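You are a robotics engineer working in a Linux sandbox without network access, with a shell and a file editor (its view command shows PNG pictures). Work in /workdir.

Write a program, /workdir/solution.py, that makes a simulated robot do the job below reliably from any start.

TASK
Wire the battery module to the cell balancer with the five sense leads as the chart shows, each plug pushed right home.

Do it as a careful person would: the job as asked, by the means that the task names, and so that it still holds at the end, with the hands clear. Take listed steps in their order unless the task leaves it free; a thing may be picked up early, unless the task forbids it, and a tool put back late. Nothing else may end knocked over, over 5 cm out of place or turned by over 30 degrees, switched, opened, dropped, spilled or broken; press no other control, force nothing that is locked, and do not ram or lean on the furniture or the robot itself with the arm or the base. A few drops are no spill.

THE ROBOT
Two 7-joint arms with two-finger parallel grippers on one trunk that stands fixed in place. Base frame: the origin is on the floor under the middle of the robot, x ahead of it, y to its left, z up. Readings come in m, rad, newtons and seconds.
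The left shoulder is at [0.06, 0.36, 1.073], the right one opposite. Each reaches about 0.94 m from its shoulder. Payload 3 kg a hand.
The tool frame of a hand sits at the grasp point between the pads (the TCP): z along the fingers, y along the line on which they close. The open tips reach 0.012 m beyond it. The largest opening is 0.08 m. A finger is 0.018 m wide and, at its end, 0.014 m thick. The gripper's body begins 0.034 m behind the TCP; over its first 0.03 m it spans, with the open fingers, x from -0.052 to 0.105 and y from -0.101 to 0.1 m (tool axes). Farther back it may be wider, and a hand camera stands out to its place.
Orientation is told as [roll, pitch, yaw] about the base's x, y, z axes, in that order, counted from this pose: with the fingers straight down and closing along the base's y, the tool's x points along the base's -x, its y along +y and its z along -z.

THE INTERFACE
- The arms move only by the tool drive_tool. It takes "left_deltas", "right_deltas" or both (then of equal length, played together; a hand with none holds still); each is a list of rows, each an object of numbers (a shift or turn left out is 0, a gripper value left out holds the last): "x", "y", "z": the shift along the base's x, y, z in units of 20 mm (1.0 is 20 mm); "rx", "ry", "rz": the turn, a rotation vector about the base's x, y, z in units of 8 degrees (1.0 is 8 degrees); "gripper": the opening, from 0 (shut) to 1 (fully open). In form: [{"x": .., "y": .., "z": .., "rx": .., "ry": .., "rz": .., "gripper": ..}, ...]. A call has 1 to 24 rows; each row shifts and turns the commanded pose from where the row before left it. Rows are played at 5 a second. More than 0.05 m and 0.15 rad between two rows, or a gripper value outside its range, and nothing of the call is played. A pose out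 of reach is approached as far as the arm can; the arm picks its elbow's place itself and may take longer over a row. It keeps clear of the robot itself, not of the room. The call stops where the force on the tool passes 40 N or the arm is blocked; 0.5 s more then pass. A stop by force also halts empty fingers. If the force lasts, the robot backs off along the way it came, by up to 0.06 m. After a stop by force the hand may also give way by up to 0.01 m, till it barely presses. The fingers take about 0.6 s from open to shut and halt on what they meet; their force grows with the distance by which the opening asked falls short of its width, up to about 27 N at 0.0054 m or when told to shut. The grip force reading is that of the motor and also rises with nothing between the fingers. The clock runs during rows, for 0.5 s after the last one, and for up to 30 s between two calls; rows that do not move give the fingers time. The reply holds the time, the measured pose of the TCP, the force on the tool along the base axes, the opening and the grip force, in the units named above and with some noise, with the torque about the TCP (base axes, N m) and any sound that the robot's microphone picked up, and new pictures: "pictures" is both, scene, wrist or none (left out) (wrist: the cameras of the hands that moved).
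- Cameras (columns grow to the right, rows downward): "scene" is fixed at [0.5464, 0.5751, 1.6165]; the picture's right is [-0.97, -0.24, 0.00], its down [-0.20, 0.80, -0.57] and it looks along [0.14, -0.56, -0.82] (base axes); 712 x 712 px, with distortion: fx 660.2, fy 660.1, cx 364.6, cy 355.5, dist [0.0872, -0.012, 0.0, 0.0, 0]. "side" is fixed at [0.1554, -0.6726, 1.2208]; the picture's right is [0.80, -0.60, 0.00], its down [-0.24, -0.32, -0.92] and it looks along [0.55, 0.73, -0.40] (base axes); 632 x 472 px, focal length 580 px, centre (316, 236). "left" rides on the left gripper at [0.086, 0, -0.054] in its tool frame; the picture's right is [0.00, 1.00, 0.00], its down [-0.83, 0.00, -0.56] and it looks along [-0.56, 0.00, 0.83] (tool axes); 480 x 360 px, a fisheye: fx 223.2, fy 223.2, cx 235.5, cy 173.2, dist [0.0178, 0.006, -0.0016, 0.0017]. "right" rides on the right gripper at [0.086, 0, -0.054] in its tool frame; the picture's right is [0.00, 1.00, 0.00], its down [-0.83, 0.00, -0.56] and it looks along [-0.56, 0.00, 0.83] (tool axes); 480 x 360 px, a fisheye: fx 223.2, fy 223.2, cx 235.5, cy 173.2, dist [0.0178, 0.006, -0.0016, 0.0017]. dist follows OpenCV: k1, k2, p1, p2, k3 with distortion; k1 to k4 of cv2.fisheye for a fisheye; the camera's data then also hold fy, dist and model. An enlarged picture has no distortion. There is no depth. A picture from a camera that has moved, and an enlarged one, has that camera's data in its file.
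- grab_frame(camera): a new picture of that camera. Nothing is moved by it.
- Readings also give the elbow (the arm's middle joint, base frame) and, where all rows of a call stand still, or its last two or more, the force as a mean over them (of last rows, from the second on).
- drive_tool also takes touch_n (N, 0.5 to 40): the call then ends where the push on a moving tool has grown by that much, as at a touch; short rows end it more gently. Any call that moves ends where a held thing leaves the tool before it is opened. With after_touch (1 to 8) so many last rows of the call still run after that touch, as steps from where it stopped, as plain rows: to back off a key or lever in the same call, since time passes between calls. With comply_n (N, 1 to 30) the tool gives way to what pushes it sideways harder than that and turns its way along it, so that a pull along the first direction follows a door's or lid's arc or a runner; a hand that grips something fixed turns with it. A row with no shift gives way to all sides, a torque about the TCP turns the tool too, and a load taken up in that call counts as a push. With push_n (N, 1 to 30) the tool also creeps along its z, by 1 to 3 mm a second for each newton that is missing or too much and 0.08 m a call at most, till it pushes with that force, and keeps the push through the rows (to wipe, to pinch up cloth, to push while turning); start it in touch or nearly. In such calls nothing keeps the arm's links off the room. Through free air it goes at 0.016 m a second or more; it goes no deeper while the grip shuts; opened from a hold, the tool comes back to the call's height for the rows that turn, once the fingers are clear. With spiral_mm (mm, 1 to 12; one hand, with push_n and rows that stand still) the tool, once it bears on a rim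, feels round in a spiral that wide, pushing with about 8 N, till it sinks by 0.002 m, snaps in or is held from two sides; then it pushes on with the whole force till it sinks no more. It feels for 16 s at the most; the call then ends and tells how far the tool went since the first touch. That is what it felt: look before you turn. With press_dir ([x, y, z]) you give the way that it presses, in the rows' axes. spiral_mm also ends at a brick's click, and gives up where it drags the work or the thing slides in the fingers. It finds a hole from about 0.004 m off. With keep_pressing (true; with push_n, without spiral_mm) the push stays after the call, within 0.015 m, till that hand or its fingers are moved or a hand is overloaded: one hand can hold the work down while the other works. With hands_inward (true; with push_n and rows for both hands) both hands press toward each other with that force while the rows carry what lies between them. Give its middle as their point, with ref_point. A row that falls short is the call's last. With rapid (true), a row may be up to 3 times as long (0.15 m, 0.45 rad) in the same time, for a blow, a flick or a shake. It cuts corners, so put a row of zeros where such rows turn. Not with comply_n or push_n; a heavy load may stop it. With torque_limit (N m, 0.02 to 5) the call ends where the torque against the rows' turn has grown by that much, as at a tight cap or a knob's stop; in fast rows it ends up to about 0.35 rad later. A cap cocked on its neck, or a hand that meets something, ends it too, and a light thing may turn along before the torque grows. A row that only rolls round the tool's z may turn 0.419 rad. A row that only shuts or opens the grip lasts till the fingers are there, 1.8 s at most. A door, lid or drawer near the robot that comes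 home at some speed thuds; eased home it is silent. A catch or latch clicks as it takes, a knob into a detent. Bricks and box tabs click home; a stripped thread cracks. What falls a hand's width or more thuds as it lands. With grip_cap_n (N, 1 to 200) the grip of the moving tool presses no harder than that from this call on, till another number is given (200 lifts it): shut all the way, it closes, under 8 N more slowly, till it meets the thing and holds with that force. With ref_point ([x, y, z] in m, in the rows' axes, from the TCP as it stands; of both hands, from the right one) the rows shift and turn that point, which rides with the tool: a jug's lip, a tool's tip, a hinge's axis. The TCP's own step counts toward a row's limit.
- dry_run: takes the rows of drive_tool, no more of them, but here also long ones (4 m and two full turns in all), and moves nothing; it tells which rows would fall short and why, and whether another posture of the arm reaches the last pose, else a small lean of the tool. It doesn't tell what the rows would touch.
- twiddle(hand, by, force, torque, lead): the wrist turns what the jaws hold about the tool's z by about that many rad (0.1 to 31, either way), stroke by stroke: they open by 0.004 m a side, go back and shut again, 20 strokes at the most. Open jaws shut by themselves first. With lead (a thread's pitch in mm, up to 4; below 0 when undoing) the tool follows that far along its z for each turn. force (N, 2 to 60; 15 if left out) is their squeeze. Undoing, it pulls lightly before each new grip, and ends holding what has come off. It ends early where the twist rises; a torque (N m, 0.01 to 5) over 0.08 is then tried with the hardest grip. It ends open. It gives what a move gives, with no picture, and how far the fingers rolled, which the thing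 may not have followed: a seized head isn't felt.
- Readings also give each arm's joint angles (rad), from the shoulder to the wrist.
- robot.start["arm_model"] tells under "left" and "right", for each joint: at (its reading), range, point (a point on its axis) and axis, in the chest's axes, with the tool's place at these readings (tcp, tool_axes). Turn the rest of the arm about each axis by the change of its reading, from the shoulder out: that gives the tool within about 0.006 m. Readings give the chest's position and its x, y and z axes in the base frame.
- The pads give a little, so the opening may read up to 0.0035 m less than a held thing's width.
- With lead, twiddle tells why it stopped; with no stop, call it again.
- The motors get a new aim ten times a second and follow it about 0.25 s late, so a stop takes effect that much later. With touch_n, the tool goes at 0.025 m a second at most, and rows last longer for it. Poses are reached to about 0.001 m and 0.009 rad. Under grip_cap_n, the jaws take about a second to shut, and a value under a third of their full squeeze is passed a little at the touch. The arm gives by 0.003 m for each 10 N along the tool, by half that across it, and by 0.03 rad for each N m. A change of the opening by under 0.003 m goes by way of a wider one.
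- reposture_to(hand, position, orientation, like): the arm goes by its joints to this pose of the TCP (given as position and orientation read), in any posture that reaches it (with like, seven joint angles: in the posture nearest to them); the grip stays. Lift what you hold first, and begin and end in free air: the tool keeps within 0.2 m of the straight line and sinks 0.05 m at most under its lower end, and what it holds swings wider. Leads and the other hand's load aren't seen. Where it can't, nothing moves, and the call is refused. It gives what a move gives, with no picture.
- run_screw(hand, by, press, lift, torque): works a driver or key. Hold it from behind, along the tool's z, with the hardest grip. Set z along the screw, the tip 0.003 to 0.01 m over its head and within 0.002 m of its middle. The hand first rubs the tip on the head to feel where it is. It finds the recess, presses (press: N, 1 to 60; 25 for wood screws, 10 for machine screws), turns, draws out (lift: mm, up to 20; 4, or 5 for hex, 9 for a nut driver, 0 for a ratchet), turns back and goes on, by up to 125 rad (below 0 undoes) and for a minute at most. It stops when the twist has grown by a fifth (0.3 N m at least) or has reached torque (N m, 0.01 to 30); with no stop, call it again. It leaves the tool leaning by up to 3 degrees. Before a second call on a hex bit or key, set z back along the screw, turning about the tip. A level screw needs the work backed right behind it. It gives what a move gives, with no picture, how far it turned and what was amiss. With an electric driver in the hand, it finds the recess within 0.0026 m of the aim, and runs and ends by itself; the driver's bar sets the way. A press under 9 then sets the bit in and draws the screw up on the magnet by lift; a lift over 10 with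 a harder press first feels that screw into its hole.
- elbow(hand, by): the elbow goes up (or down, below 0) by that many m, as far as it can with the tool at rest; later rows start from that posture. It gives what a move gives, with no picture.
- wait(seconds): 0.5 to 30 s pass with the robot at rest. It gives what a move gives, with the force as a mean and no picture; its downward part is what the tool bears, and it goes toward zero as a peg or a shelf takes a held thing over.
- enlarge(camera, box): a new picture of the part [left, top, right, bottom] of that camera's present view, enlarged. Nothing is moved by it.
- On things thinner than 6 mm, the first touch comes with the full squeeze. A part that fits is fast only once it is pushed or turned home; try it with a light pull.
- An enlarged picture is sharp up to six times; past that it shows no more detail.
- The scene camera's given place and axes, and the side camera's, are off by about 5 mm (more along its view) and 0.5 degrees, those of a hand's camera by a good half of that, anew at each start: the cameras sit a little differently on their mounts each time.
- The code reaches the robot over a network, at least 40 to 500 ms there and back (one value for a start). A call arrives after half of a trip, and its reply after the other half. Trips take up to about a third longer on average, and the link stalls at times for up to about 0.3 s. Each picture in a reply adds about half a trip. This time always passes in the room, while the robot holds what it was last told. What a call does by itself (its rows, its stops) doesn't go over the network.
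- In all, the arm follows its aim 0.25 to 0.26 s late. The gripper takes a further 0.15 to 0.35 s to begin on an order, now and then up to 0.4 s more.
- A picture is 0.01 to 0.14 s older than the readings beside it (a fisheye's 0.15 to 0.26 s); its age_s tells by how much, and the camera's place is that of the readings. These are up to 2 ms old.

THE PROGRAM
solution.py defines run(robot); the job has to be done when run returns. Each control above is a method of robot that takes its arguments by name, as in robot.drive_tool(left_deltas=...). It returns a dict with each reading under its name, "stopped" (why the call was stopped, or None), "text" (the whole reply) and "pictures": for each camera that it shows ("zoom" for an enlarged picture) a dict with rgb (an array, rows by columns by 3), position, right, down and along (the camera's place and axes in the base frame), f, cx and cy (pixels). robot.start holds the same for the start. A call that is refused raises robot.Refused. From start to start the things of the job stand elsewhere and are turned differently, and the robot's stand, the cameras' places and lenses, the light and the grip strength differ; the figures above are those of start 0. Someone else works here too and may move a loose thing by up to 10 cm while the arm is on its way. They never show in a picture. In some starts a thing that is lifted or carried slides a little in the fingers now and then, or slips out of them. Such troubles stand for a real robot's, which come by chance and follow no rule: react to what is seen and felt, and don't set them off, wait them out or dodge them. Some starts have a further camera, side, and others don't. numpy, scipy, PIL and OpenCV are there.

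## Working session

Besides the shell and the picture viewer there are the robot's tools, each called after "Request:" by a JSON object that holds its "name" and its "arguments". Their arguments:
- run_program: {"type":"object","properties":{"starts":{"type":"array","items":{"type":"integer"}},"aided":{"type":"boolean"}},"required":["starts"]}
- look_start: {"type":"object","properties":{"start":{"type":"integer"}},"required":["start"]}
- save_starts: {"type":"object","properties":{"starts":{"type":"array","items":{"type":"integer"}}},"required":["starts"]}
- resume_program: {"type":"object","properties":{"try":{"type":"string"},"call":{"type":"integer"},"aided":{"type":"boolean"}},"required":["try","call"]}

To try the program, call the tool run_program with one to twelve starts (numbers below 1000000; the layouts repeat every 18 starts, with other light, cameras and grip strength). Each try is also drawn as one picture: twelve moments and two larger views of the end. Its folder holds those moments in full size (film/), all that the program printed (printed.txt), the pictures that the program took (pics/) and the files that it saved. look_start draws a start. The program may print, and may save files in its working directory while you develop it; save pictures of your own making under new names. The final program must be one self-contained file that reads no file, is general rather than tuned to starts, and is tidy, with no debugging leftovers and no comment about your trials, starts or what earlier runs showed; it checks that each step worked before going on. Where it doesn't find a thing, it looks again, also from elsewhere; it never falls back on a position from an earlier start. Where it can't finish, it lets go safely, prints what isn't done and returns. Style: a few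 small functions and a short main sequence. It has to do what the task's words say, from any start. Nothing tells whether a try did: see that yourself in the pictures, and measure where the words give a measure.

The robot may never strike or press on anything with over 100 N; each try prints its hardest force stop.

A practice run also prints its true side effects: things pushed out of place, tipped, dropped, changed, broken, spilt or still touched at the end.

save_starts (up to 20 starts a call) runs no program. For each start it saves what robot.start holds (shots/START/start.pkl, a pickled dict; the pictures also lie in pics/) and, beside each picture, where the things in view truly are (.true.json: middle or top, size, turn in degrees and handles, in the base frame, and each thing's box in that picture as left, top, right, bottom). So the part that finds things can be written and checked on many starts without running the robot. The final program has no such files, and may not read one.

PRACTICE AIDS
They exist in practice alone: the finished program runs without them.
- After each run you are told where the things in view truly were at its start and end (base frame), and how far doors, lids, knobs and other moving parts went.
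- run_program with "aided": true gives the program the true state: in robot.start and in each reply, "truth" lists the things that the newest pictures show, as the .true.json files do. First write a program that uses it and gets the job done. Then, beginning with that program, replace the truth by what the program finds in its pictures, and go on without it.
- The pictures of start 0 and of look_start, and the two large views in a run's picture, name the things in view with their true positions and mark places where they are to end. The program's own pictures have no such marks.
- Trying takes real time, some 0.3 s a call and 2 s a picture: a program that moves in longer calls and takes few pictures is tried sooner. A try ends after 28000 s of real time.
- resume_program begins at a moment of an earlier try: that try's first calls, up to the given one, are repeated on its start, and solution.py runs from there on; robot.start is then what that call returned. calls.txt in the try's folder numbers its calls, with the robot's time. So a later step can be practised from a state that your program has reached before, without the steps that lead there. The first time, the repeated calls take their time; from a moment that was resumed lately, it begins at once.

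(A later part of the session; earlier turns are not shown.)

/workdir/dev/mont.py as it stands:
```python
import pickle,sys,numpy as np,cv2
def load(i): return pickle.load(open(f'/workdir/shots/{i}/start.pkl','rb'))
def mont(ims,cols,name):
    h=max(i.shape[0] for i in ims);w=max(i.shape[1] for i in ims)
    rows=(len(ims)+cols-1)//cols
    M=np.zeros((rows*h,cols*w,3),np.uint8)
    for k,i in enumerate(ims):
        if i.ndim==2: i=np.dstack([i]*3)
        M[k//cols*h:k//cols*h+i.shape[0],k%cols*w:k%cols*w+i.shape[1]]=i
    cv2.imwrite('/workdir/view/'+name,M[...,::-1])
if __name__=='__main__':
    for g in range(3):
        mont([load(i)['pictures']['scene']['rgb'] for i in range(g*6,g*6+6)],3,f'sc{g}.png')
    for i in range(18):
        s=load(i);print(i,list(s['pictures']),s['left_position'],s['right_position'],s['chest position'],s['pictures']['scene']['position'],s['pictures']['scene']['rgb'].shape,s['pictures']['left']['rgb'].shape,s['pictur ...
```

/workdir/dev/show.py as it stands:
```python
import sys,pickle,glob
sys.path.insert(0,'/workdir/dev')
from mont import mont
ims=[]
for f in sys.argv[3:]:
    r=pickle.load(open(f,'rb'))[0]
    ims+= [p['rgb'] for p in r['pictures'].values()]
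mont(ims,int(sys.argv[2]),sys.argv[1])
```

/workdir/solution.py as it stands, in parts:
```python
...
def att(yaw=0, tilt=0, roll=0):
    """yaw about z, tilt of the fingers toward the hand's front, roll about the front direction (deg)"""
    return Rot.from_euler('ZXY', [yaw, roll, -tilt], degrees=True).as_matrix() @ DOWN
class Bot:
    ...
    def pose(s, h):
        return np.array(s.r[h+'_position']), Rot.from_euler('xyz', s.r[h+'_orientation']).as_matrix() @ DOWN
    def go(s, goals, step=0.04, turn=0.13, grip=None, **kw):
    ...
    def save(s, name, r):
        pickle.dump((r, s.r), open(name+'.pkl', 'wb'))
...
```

View /workdir/view/a.png

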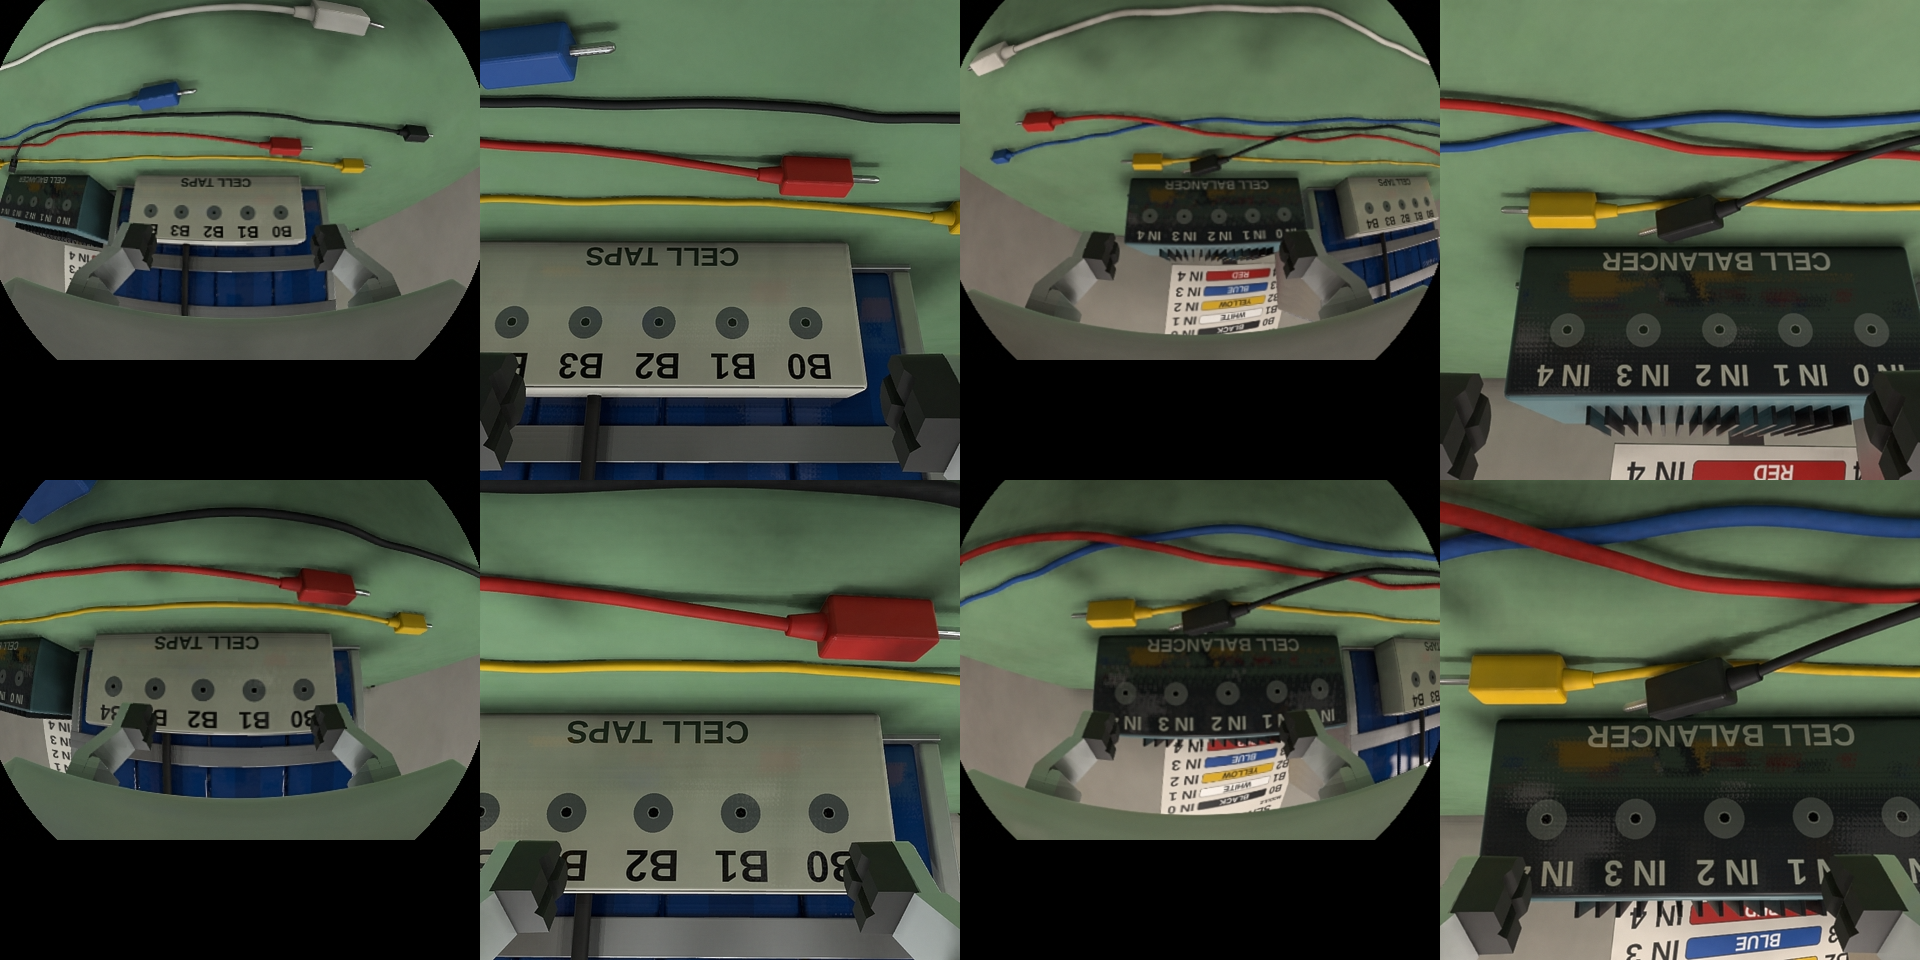

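View /workdir/view/b.png

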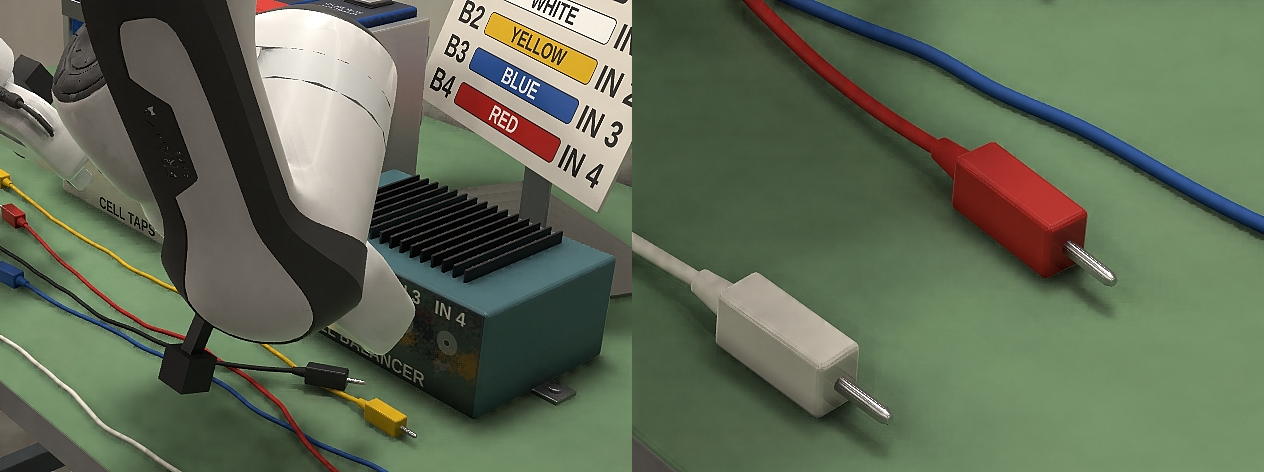

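```bash
cd /workdir; cat > dev/cam.py <<'E'
def rays(pic, uv):
    """Unit directions, in the base frame, of the pixels uv of a picture."""
    uv = np.asarray(uv, float).reshape(-1, 1, 2)
    K = np.array([[pic['f'], 0, pic['cx']], [0, pic.get('fy', pic['f']), pic['cy']], [0, 0, 1]])
    if pic.get('model') == 'fisheye':
        xy = cv2.fisheye.undistortPoints(uv, K, np.array(pic['dist'], float))
    else:
        xy = cv2.undistortPoints(uv, K, np.array(pic.get('dist', np.zeros(5)), float))
    d = np.c_[xy.reshape(-1, 2), np.ones(len(uv))] @ np.array([pic['right'], pic['down'], pic['along']])
    return d / np.linalg.norm(d, axis=1, keepdims=True)
def project(pic, pts):
    pts = np.asarray(pts, float)
    c = (pts - pic['position']) @ np.array([pic['right'], pic['down'], pic['along']]).T
    x, y, z = c[..., 0], c[..., 1], c[..., 2]
    k = pic.get('dist', np.zeros(4))
    r = np.hypot(x, y) + 1e-12
    if pic.get('model') == 'fisheye':
        t = np.arctan2(r, z)
        s = t * (1 + k[0]*t**2 + k[1]*t**4 + k[2]*t**6 + k[3]*t**8) / r
    else:
        z = np.maximum(z, 1e-6); q = np.minimum((r / z) ** 2, 4)
        s = (1 + k[0]*q + k[1]*q*q) / z
    return np.stack([pic['cx'] + pic['f']*x*s, pic['cy'] + pic.get('fy', pic['f'])*y*s], -1)
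def tri(obs):
    A = np.zeros((3,3)); b = np.zeros(3)
    for pic, uv in obs:
        d = rays(pic, uv)[0]; M = np.eye(3) - np.outer(d, d); A += M; b += M @ pic['position']
    return np.linalg.solve(A, b)
def onz(pic, uv, z, ax=2):
    d = rays(pic, uv)[0]; return pic['position'] + d * (z - pic['position'][ax]) / d[ax]
E
cat dev/base.py dev/cam.py > dev/lib0.py; cd runs/002_start0; python3 - <<'E'
import sys; sys.path.insert(0,'/workdir/dev')
from lib0 import *
np.set_printoptions(precision=4,suppress=True)
L=lambda n: list(pickle.load(open(n+'.pkl','rb'))[0]['pictures'].values())[0]
b,d=L('b_left'),L('d_left')
for u1,u2 in [((325.5,322.5),(348.5,333)),((252,322.5),(260.5,332.5)),((178.5,322),(173,332.5)),((105,322),(86.5,332))]:
    print(tri([(b,u1),(d,u2)]))
print('bottom',onz(b,(372,243),0.74),onz(b,(10,243),0.74), onz(d,(400,236),0.74))
print('top', onz(b,(387,388),0.775,0), 'ring', onz(b,(309,322.5),0.775,0), onz(b,(342,322.5),0.775,0))
b,d=L('b_right'),L('d_right')
for u1,u2 in [((127.5,329.5),(106.5,339)),((203.5,329.5),(195.5,338.5)),((279.5,329.5),(284,337.5)),((355.5,329.5),(373,337)),((431.5,329.5),(462,336))]:
    print(tri([(b,u1),(d,u2)]))
print('bottom',onz(b,(86,247),0.74),onz(b,(463,247),0.74))
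f=L('f')
for uv,z in [((322,159),.754),((355,142),.754),((454,213),.754),((423,232),.754),((482,281),.747),((437,250),.747),((300,148),.747)]: print(onz(f,uv,z))
E
```

```text
[0.7658 0.2519 0.7875]
[0.7654 0.2132 0.7874]
[0.7669 0.1745 0.7869]
[0.7726 0.1341 0.7857]
bottom [0.768  0.2837 0.74  ] [0.7675 0.0751 0.74  ] [0.7731 0.2831 0.74  ]
top [0.775  0.2828 0.8197] ring [0.775  0.2449 0.7849] [0.775  0.2631 0.7849]
[ 0.7692 -0.2047  0.7893]
[ 0.7696 -0.1646  0.7892]
[ 0.7711 -0.1242  0.7888]
[ 0.7706 -0.0838  0.7889]
[ 0.7706 -0.0433  0.7887]
bottom [ 0.7729 -0.2338  0.74  ] [ 0.7719 -0.0157  0.74  ]
[ 0.6409 -0.2709  0.754 ]
[ 0.6512 -0.2711  0.754 ]
[ 0.6497 -0.3006  0.754 ]
[ 0.6396 -0.3009  0.754 ]
[ 0.6445 -0.3136  0.747 ]
[ 0.6447 -0.3012  0.747 ]
[ 0.6472 -0.2593  0.747 ]
```

```bash
cd /workdir; cat > dev/e2.py <<'E'
def zoom(b, cam, pt, half, name, pic=None):
    r = b.robot.grab_frame(camera=cam) if pic is None else pic
    p = r['pictures'][cam]
    uv = project(p, pt); 
    h = half / np.linalg.norm(np.array(pt) - p['position']) * p['f']
    z = b.robot.enlarge(camera=cam, box=[int(uv[0]-h), int(uv[1]-h), int(uv[0]+h), int(uv[1]+h)])
    b.save(name, z)
    return r
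def brief(r, h):
    print(h, r['time_s'], r[h+'_position'], r[h+'_orientation'], r[h+'_contact_force'], r[h+'_moment'], r[h+'_gripper_width'], r[h+'_gripper_force'], r['stopped'])
def run(robot):
    b = Bot(robot)
    r = b.go({'left': ([0.55, 0.20, 0.95], att(0, 0)), 'right': ([0.55, -0.10, 1.0], att(90, 50))})
    brief(r, 'left'); brief(r, 'right')
    robot.wait(seconds=0.5)
    zoom(b, 'right', [0.53, 0.2, 1.02], 0.17, 'a')
    r = b.go({'left': ([0.55, 0.20, 0.95], att(90, 0))}, grip=0.3)
    robot.wait(seconds=0.5)
    zoom(b, 'right', [0.55, 0.2, 1.02], 0.17, 'b')
    zoom(b, 'right', [0.55, 0.2, 0.965], 0.05, 'c')
    r = b.go({'left': ([0.562, 0.251, 0.82], att(91, 15)), 'right': ([0.50, -0.1, 0.95], att(60, 30))})
    brief(r, 'left')
    robot.wait(seconds=0.5)
    b.save('d0', zoom(b, 'left', [0.562, 0.251, 0.747], 0.05, 'd'))
    r = b.go({'left': ([0.562, 0.251, 0.765], att(91, 15))})
    brief(r, 'left')
    r = b.go({'left': ([0.562, 0.251, 0.745], att(91, 15))}, step=0.002, touch_n=3)
    print(r['text'])
    b.save('e0', zoom(b, 'left', [0.562, 0.251, 0.747], 0.04, 'e'))
    zoom(b, 'side', [0.562, 0.251, 0.78], 0.15, 'f')
    r = b.r = robot.drive_tool(left_deltas=[{'z': 0.05}])
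    brief(r, 'left')
    r = b.r = robot.drive_tool(left_deltas=[{'gripper': 0}])
    brief(r, 'left')
    b.save('g0', zoom(b, 'left', [0.562, 0.251, 0.747], 0.04, 'g'))
    r = b.go({'left': ([0.562, 0.251, 0.82], att(91, 15))})
    brief(r, 'left')
    r = b.go({'left': ([0.70, 0.252, 0.80], att(0, 15)), 'right': ([0.66, 0.05, 0.85], att(70, 30))})
    brief(r, 'left'); brief(r, 'right')
    robot.wait(seconds=0.5)
    b.save('h0', zoom(b, 'left', b.pose('left')[0], 0.04, 'h'))
    b.save('i0', zoom(b, 'right', b.pose('left')[0], 0.07, 'i'))
E
cat dev/lib0.py dev/e2.py > solution.py
```

```text
(no output)
```

Request:
{"name": "run_program", "arguments": {"starts": [0]}}

```text
start 0: the program ran to its end; ended at 26 s after 31 calls; force stops 0; side effects: sense white a is still touched; picture: runs/003_start0/film.png
truly, at the start (base frame, m): black sense lead middle [0.662, 0.113, 0.743]; black plug middle [0.657, 0.384, 0.747], turned -178.0 degrees; black plug middle [0.722, -0.145, 0.752], turned -148.0 degrees; white sense lead middle [0.569, -0.017, 0.742]; white plug middle [0.562, 0.255, 0.747], turned -179.0 degrees; white plug middle [0.575, -0.289, 0.747], turned -179.0 degrees; yellow sense lead middle [0.726, 0.069, 0.742]; yellow plug middle [0.731, 0.341, 0.747], turned 179.0 degrees; yellow plug middle [0.72, -0.203, 0.747], turned 179.0 degrees; blue sense lead middle [0.663, -0.123, 0.742]; blue plug middle [0.625, 0.146, 0.747], turned -172.0 degrees; blue plug middle [0.701, -0.392, 0.747], turned -172.0 degrees; red sense lead middle [0.674, -0.02, 0.743]; red plug middle [0.693, 0.249, 0.747], turned 175.0 degrees; red plug middle [0.646, -0.288, 0.747], turned 175.0 degrees
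truly, at the end (base frame, m): black sense lead middle [0.662, 0.113, 0.743]; black plug middle [0.657, 0.384, 0.747], turned -178.0 degrees; black plug middle [0.722, -0.145, 0.752], turned -148.0 degrees; white sense lead middle [0.601, 0.041, 0.753]; white plug middle [0.704, 0.251, 0.793], turned 91.0 degrees; white plug middle [0.574, -0.227, 0.747], turned 177.0 degrees; yellow sense lead middle [0.726, 0.069, 0.742]; yellow plug middle [0.731, 0.341, 0.747], turned 179.0 degrees; yellow plug middle [0.72, -0.203, 0.747], turned 179.0 degrees; blue sense lead middle [0.663, -0.123, 0.742]; blue plug middle [0.625, 0.146, 0.747], turned -172.0 degrees; blue plug middle [0.701, -0.392, 0.747], turned -172.0 degrees; red sense lead middle [0.674, -0.02, 0.743]; red plug middle [0.693, 0.249, 0.747], turned 175.0 degrees; red plug middle [0.646, -0.288, 0.747], turned 175.0 degrees; wiring chart middle [1.06, -0.077, 0.902], turned -111.0 degrees
left 3.5 [0.5509, 0.199, 0.9503] [0.0, 0.0, -0.002] [-0.4, -0.2, 0.0] [0.03, -0.04, 0.0] 0.08 0.2 None
right 3.5 [0.5514, -0.0992, 0.9996] [-0.004, -0.876, 1.576] [0.0, -0.8, -0.5] [-0.03, 0.03, 0.01] 0.0799 0.1 None
left 11.7 [0.5635, 0.2518, 0.8186] [0.0, -0.258, 1.59] [-0.5, 1.3, 0.5] [-0.02, -0.01, 0.02] 0.0236 0.1 None
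left 14.2 [0.56, 0.2508, 0.7644] [-0.002, -0.258, 1.59] [0.2, 0.0, -0.4] [-0.01, -0.04, 0.0] 0.0236 0.1 None
STOPPED stopped in row 8 (left hand): the force on the tool changed by as much as was asked; the commanded pose now lies on the row's line, as far along as the tool got
time_s: 16.5
left_position: [0.5616, 0.2489, 0.7543]
left_orientation: [0.0, -0.267, 1.581]
left_contact_force: [1.0, -0.6, 0.1]
left_moment: [-0.02, 0.01, 0.02]
left_gripper_width: 0.0236
left_gripper_force: 0.0
left_joint angles: [0.86, 0.648, -0.536, 2.248, 0.164, 0.433, 1.827]
left_elbow: [0.2534, 0.1995, 1.2843]
right_position: [0.4988, -0.0991, 0.9497]
right_orientation: [0.002, -0.522, 1.045]
right_contact_force: [-0.5, 0.0, 0.4]
right_moment: [0.03, -0.01, 0.04]
right_gripper_width: 0.0799
right_gripper_force: 0.0
right_joint angles: [0.705, -0.007, -0.117, 2.536, 1.026, 0.26, -1.414]
right_elbow: [0.1276, -0.3178, 1.3911]
left joints allow a turn about the tool's z of: [6.283, -0.873]
chest position: [0.0001, -0.0, 1.073]
chest axes: [[1.0, 0.0, 0.0], [0.0, 1.0, 0.0], [0.0, 0.0, 1.0]]
stopped in row 8 (left hand): the force on the tool changed by as much as was asked; the commanded pose now lies on the row's line, as far along as the tool got
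left 18.1 [0.5613, 0.2493, 0.7557] [0.0, -0.267, 1.581] [-0.9, -0.9, -1.2] [0.02, -0.02, -0.02] 0.0236 0.0 None
left 19.3 [0.5614, 0.2492, 0.7556] [0.0, -0.267, 1.581] [0.1, -0.8, -0.3] [0.06, 0.02, -0.01] 0.0114 27.8 None
left 20.6 [0.5634, 0.2523, 0.8187] [0.0, -0.26, 1.592] [0.3, -1.3, -0.7] [0.06, 0.0, 0.02] 0.0114 27.2 None
left 23.9 [0.6983, 0.2516, 0.8022] [0.005, -0.262, -0.002] [-0.3, 0.1, 0.3] [0.01, 0.01, -0.02] 0.0114 27.0 None
right 23.9 [0.6607, 0.0513, 0.8486] [0.002, -0.519, 1.216] [0.4, -0.4, -0.1] [-0.01, 0.0, -0.04] 0.0799 0.0 None
```

```bash
cd /workdir/runs/003_start0; python3 ../../dev/show.py a.png 4 a.pkl b.pkl c.pkl f.pkl d.pkl e.pkl g.pkl h.pkl  i.pkl d0.pkl h0.pkl i0.pkl
```

```text
(no output)
```

View /workdir/view/a.png

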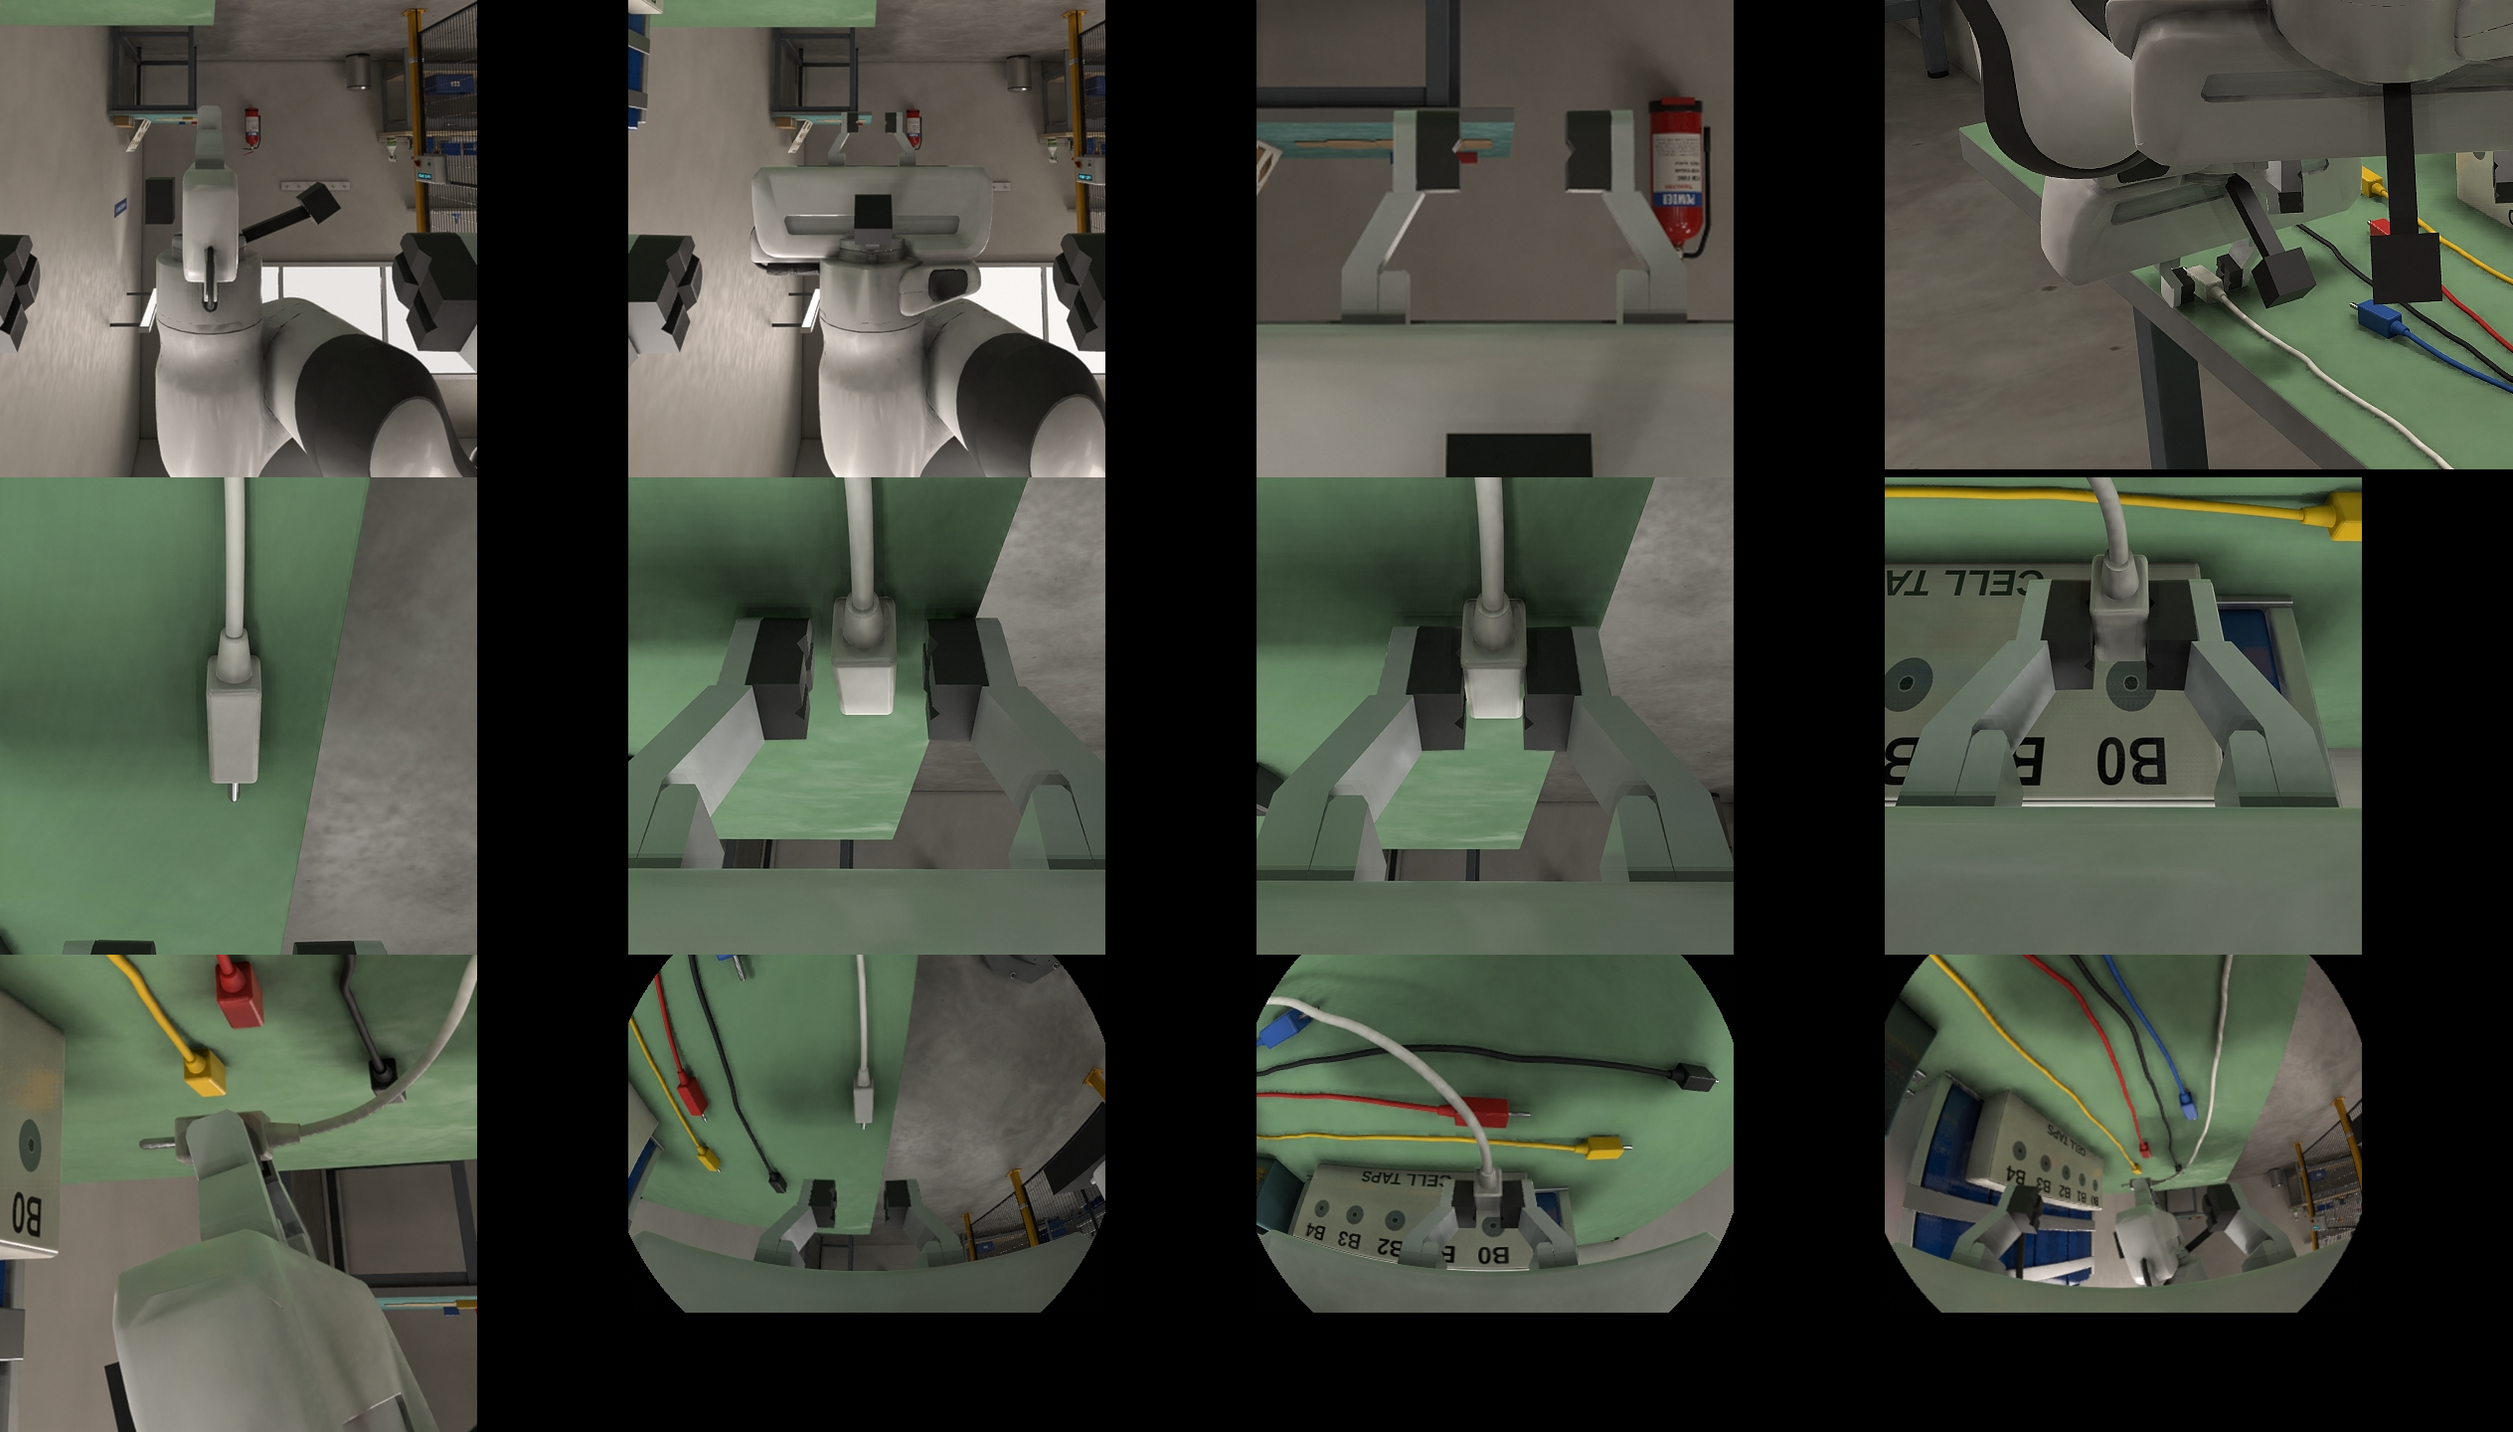

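```bash
cd /workdir; cat runs/003_start0/calls.txt | tail -8; cat >> dev/lib0.py <<'E'
def zoom(b, cam, pt, half, name, pic=None):
    r = b.robot.grab_frame(camera=cam) if pic is None else pic
    p = r['pictures'][cam]
    uv = project(p, pt); 
    h = half / np.linalg.norm(np.array(pt) - p['position']) * p['f']
    z = b.robot.enlarge(camera=cam, box=[int(uv[0]-h), int(uv[1]-h), int(uv[0]+h), int(uv[1]+h)])
    b.save(name, z)
    return r
def brief(r, h):
    extra = [l for l in r['text'].split('\n') if not l.startswith(('left', 'right', 'chest', 'time_s'))]
    print(h, r['time_s'], r[h+'_position'], r[h+'_orientation'], r[h+'_contact_force'], r[h+'_moment'], r[h+'_gripper_width'], r[h+'_gripper_force'], extra)
E
cat > dev/e3.py <<'E'
def run(robot):
    b = Bot(robot)
    b.r = robot.wait(seconds=0.5)
    for i in range(3):
        r = b.go({'left': ([0.73, 0.252, 0.7965], att(0, 15)), 'right': ([0.71, 0.06, 0.83], att(70, 30))})
        brief(r, 'left')
    robot.wait(seconds=0.5)
    zoom(b, 'left', b.pose('left')[0], 0.02, 'a')
    pic = zoom(b, 'right', [0.75, 0.252, 0.79], 0.04, 'b')
    for i in range(10):
        r = b.r = robot.drive_tool(left_deltas=[{'x': 0.15}, {}, {}])
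        brief(r, 'left')
        if r['left_contact_force'][0] < -18: break
    zoom(b, 'right', [0.75, 0.252, 0.79], 0.04, 'c', pic)
    zoom(b, 'left', b.pose('left')[0], 0.02, 'd')
E
cat dev/lib0.py dev/e3.py > solution.py
```

```text
24 19.6 s enlarge
25 20.6 s drive_tool
26 23.9 s drive_tool
27 25.0 s wait
28 25.1 s grab_frame
29 25.2 s enlarge
30 25.4 s grab_frame
31 25.6 s enlarge
```

Request:
{"name": "resume_program", "arguments": {"try": "003_start0", "call": 27}}

```text
start 0: the program ran to its end; ended at 39 s after 18 calls; force stops 0; side effects: sense white a is still touched; picture: runs/004_start0/film.png
truly, at the start (base frame, m): black sense lead middle [0.662, 0.113, 0.743]; black plug middle [0.657, 0.384, 0.747], turned -178.0 degrees; black plug middle [0.722, -0.145, 0.752], turned -148.0 degrees; white sense lead middle [0.569, -0.017, 0.742]; white plug middle [0.562, 0.255, 0.747], turned -179.0 degrees; white plug middle [0.575, -0.289, 0.747], turned -179.0 degrees; yellow sense lead middle [0.726, 0.069, 0.742]; yellow plug middle [0.731, 0.341, 0.747], turned 179.0 degrees; yellow plug middle [0.72, -0.203, 0.747], turned 179.0 degrees; blue sense lead middle [0.663, -0.123, 0.742]; blue plug middle [0.625, 0.146, 0.747], turned -172.0 degrees; blue plug middle [0.701, -0.392, 0.747], turned -172.0 degrees; red sense lead middle [0.674, -0.02, 0.743]; red plug middle [0.693, 0.249, 0.747], turned 175.0 degrees; red plug middle [0.646, -0.288, 0.747], turned 175.0 degrees
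truly, at the end (base frame, m): black sense lead middle [0.662, 0.113, 0.743]; black plug middle [0.657, 0.384, 0.747], turned -178.0 degrees; black plug middle [0.722, -0.145, 0.752], turned -148.0 degrees; white sense lead middle [0.619, 0.05, 0.754]; white plug middle [0.747, 0.253, 0.788], turned 90.0 degrees; white plug middle [0.574, -0.215, 0.747], turned 176.0 degrees; yellow sense lead middle [0.726, 0.069, 0.742]; yellow plug middle [0.731, 0.341, 0.747], turned 179.0 degrees; yellow plug middle [0.72, -0.203, 0.747], turned 179.0 degrees; blue sense lead middle [0.663, -0.123, 0.742]; blue plug middle [0.625, 0.146, 0.747], turned -172.0 degrees; blue plug middle [0.701, -0.392, 0.747], turned -172.0 degrees; red sense lead middle [0.674, -0.02, 0.743]; red plug middle [0.693, 0.249, 0.747], turned 175.0 degrees; red plug middle [0.646, -0.288, 0.747], turned 175.0 degrees; wiring chart middle [1.06, -0.077, 0.902], turned -111.0 degrees
left 27.5 [0.7303, 0.2515, 0.7961] [0.0, -0.258, -0.006] [0.2, -0.7, -0.7] [-0.02, 0.02, -0.02] 0.0113 27.2 []
left 28.4 [0.731, 0.252, 0.797] [-0.002, -0.258, 0.004] [0.2, 0.6, 0.1] [-0.01, 0.01, -0.01] 0.0113 26.9 []
left 29.2 [0.7292, 0.2517, 0.7965] [0.002, -0.267, -0.007] [0.0, -1.3, -0.4] [0.03, 0.02, -0.03] 0.0113 27.0 []
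left 32.2 [0.7317, 0.2525, 0.7967] [0.001, -0.265, -0.005] [-0.6, 0.0, -0.7] [0.0, -0.01, 0.04] 0.0113 26.7 []
left 33.4 [0.7347, 0.2532, 0.7965] [0.001, -0.265, -0.005] [0.1, 0.1, -1.0] [-0.02, -0.02, 0.0] 0.0113 26.8 []
left 34.6 [0.7381, 0.2534, 0.7967] [0.001, -0.265, -0.005] [0.5, -0.4, 0.0] [0.0, 0.01, 0.04] 0.0113 26.9 []
left 35.8 [0.7405, 0.253, 0.7967] [0.001, -0.265, -0.005] [-2.5, -0.7, 0.1] [0.01, 0.03, 0.01] 0.0113 27.0 []
left 37.0 [0.7409, 0.253, 0.7968] [0.004, -0.26, -0.007] [-14.2, 0.1, 4.8] [0.0, -0.04, 0.02] 0.0113 26.8 []
left 38.2 [0.741, 0.2531, 0.7968] [0.003, -0.258, -0.005] [-20.0, 1.5, 7.0] [0.01, -0.06, 0.02] 0.0113 26.9 []
```

```bash
cd /workdir/runs/004_start0; python3 ../../dev/show.py a.png 4 a.pkl b.pkl c.pkl d.pkl
```

```text
(no output)
```

View /workdir/view/a.png

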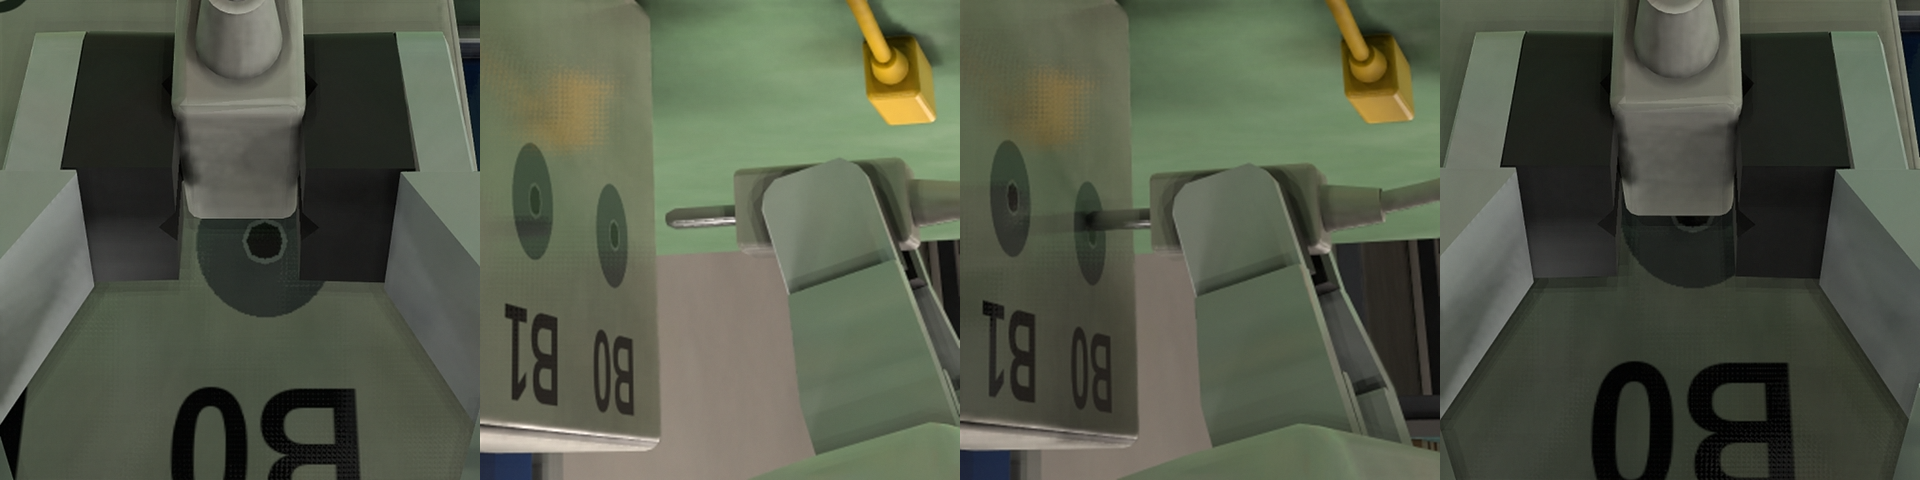

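```bash
cd /workdir; cat runs/004_start0/calls.txt | tail -20; cat > dev/e4.py <<'E'
def run(robot):
    b = Bot(robot)
    r = b.r = robot.drive_tool(left_deltas=[{}, {}], push_n=18, spiral_mm=4, press_dir=[1, 0, 0])
    brief(r, 'left')
    r = b.r = robot.wait(seconds=0.5)
    brief(r, 'left')
    pic = zoom(b, 'right', [0.76, 0.252, 0.79], 0.03, 'a')
    zoom(b, 'left', b.pose('left')[0], 0.02, 'b')
    for i in range(6):
        r = b.r = robot.drive_tool(left_deltas=[{'x': 0.1}, {}, {}])
        brief(r, 'left')
        if r['left_contact_force'][0] < -30: break
    zoom(b, 'right', [0.76, 0.252, 0.79], 0.03, 'c', pic)
    for i in range(14):
        r = b.r = robot.drive_tool(left_deltas=[{'x': -0.125}, {}, {}])
        brief(r, 'left')
    zoom(b, 'right', [0.76, 0.252, 0.79], 0.03, 'd', pic)
    for i in range(14):
        r = b.r = robot.drive_tool(left_deltas=[{'x': 0.125}, {}, {}])
        brief(r, 'left')
        if r['left_contact_force'][0] < -25: break
E
cat dev/lib0.py dev/e4.py > solution.py
```

```text
26 24.1 s drive_tool
27 25.3 s wait
28 26.4 s wait
29 27.5 s drive_tool
30 28.4 s drive_tool
31 29.2 s drive_tool
32 30.3 s wait
33 30.4 s grab_frame
34 30.6 s enlarge
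35 30.7 s grab_frame
36 30.9 s enlarge
37 32.2 s drive_tool
38 33.4 s drive_tool
39 34.6 s drive_tool
40 35.8 s drive_tool
41 37.0 s drive_tool
42 38.2 s drive_tool
43 38.3 s enlarge
44 38.5 s grab_frame
45 38.7 s enlarge
```

Request:
{"name": "resume_program", "arguments": {"try": "004_start0", "call": 39}}

```text
start 0: the program ran to its end; ended at 81 s after 41 calls; force stops 0; side effects: sense white a is still touched; picture: runs/005_start0/film.png
truly, at the start (base frame, m): black sense lead middle [0.662, 0.113, 0.743]; black plug middle [0.657, 0.384, 0.747], turned -178.0 degrees; black plug middle [0.722, -0.145, 0.752], turned -148.0 degrees; white sense lead middle [0.569, -0.017, 0.742]; white plug middle [0.562, 0.255, 0.747], turned -179.0 degrees; white plug middle [0.575, -0.289, 0.747], turned -179.0 degrees; yellow sense lead middle [0.726, 0.069, 0.742]; yellow plug middle [0.731, 0.341, 0.747], turned 179.0 degrees; yellow plug middle [0.72, -0.203, 0.747], turned 179.0 degrees; blue sense lead middle [0.663, -0.123, 0.742]; blue plug middle [0.625, 0.146, 0.747], turned -172.0 degrees; blue plug middle [0.701, -0.392, 0.747], turned -172.0 degrees; red sense lead middle [0.674, -0.02, 0.743]; red plug middle [0.693, 0.249, 0.747], turned 175.0 degrees; red plug middle [0.646, -0.288, 0.747], turned 175.0 degrees
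truly, at the end (base frame, m): black sense lead middle [0.662, 0.113, 0.743]; black plug middle [0.657, 0.384, 0.747], turned -178.0 degrees; black plug middle [0.722, -0.145, 0.752], turned -148.0 degrees; white sense lead middle [0.627, 0.054, 0.753]; white plug middle [0.76, 0.255, 0.79], turned 90.0 degrees; white plug middle [0.575, -0.209, 0.747], turned 175.0 degrees; yellow sense lead middle [0.726, 0.069, 0.742]; yellow plug middle [0.731, 0.341, 0.747], turned 179.0 degrees; yellow plug middle [0.72, -0.203, 0.747], turned 179.0 degrees; blue sense lead middle [0.663, -0.123, 0.742]; blue plug middle [0.625, 0.146, 0.747], turned -172.0 degrees; blue plug middle [0.701, -0.392, 0.747], turned -172.0 degrees; red sense lead middle [0.674, -0.02, 0.743]; red plug middle [0.693, 0.249, 0.747], turned 175.0 degrees; red plug middle [0.646, -0.288, 0.747], turned 175.0 degrees; wiring chart middle [1.06, -0.077, 0.902], turned -111.0 degrees
2, 0.2546, 0.798] [0.009, -0.25, 0.0] [8.0, -0.6, -5.5] [-0.03, 0.11, -0.01] 0.0113 26.9 []
left 55.2 [0.747, 0.2546, 0.7981] [0.009, -0.248, 0.0] [2.7, -1.7, -4.9] [-0.06, 0.11, -0.06] 0.0113 26.8 []
left 56.4 [0.7438, 0.2546, 0.7979] [0.009, -0.249, -0.002] [0.1, -1.4, -3.4] [0.0, 0.08, -0.07] 0.0113 27.3 ['heard: pop']
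left 57.6 [0.742, 0.2545, 0.799] [0.009, -0.253, 0.0] [-1.0, 0.4, -0.9] [0.03, 0.01, -0.01] 0.0113 27.2 []
left 58.9 [0.7398, 0.2548, 0.7987] [0.009, -0.253, 0.0] [0.8, 0.1, -0.5] [0.03, 0.01, 0.01] 0.0113 27.5 []
left 60.1 [0.7371, 0.2542, 0.7985] [0.009, -0.253, 0.0] [0.7, -0.2, -0.4] [0.03, -0.02, -0.01] 0.0113 26.3 []
left 61.3 [0.7343, 0.2538, 0.7986] [0.009, -0.253, 0.0] [0.6, -0.8, -0.1] [-0.04, 0.04, 0.01] 0.0113 26.7 []
left 62.5 [0.7322, 0.2543, 0.7995] [0.009, -0.253, 0.0] [0.5, 0.6, -0.1] [-0.02, -0.01, 0.02] 0.0113 26.7 []
left 63.7 [0.7288, 0.2536, 0.7992] [0.009, -0.253, 0.0] [0.2, -1.0, -0.3] [0.01, 0.0, 0.05] 0.0113 27.3 []
left 65.1 [0.7308, 0.2531, 0.7992] [0.009, -0.253, 0.0] [0.4, 0.4, -0.6] [0.01, 0.02, 0.01] 0.0113 27.0 []
left 66.3 [0.7334, 0.2536, 0.7993] [0.009, -0.253, 0.0] [0.0, 0.4, -0.1] [-0.01, 0.03, 0.0] 0.0113 27.7 []
left 67.5 [0.7358, 0.2539, 0.799] [0.009, -0.253, 0.0] [-0.4, -0.3, -0.6] [-0.02, 0.0, 0.01] 0.0113 27.2 []
left 68.7 [0.7392, 0.2532, 0.799] [0.009, -0.253, 0.0] [-0.7, 0.8, 0.0] [0.04, 0.02, -0.03] 0.0113 27.1 []
left 69.9 [0.7419, 0.2533, 0.7986] [0.009, -0.251, 0.002] [-2.1, 0.8, -1.5] [0.02, 0.06, 0.05] 0.0113 26.8 []
left 71.1 [0.7444, 0.2542, 0.7977] [0.01, -0.251, 0.003] [-1.9, 3.1, -1.0] [0.0, 0.06, 0.07] 0.0113 26.7 []
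left 72.3 [0.7476, 0.2543, 0.7979] [0.01, -0.25, 0.003] [-2.0, 2.6, -1.7] [0.02, 0.08, 0.08] 0.0113 27.1 []
left 73.5 [0.7485, 0.2543, 0.7978] [0.01, -0.248, 0.002] [-3.8, 1.8, -0.4] [-0.02, 0.07, 0.05] 0.0113 27.5 []
left 74.7 [0.7501, 0.2543, 0.7978] [0.01, -0.248, 0.002] [-7.5, 1.8, 0.2] [0.02, 0.12, 0.03] 0.0113 26.5 []
left 76.0 [0.7526, 0.2546, 0.7979] [0.009, -0.249, 0.0] [-7.7, -0.1, 0.1] [0.04, 0.07, 0.01] 0.0113 27.0 []
left 77.2 [0.7546, 0.2544, 0.7981] [0.009, -0.248, 0.002] [-7.9, 1.2, -0.1] [0.01, 0.1, 0.03] 0.0113 27.0 ['heard: snap']
left 78.4 [0.7547, 0.2544, 0.7982] [0.01, -0.243, 0.0] [-15.9, 0.8, 1.2] [-0.03, 0.16, -0.01] 0.0113 26.9 []
left 79.6 [0.7548, 0.2543, 0.7982] [0.01, -0.239, 0.0] [-24.2, 2.2, 4.6] [0.04, 0.12, 0.06] 0.0113 26.9 []
left 80.8 [0.7548, 0.2543, 0.7983] [0.012, -0.237, 0.0] [-31.4, 4.3, 6.0] [0.04, 0.13, 0.01] 0.0113 27.2 []
```

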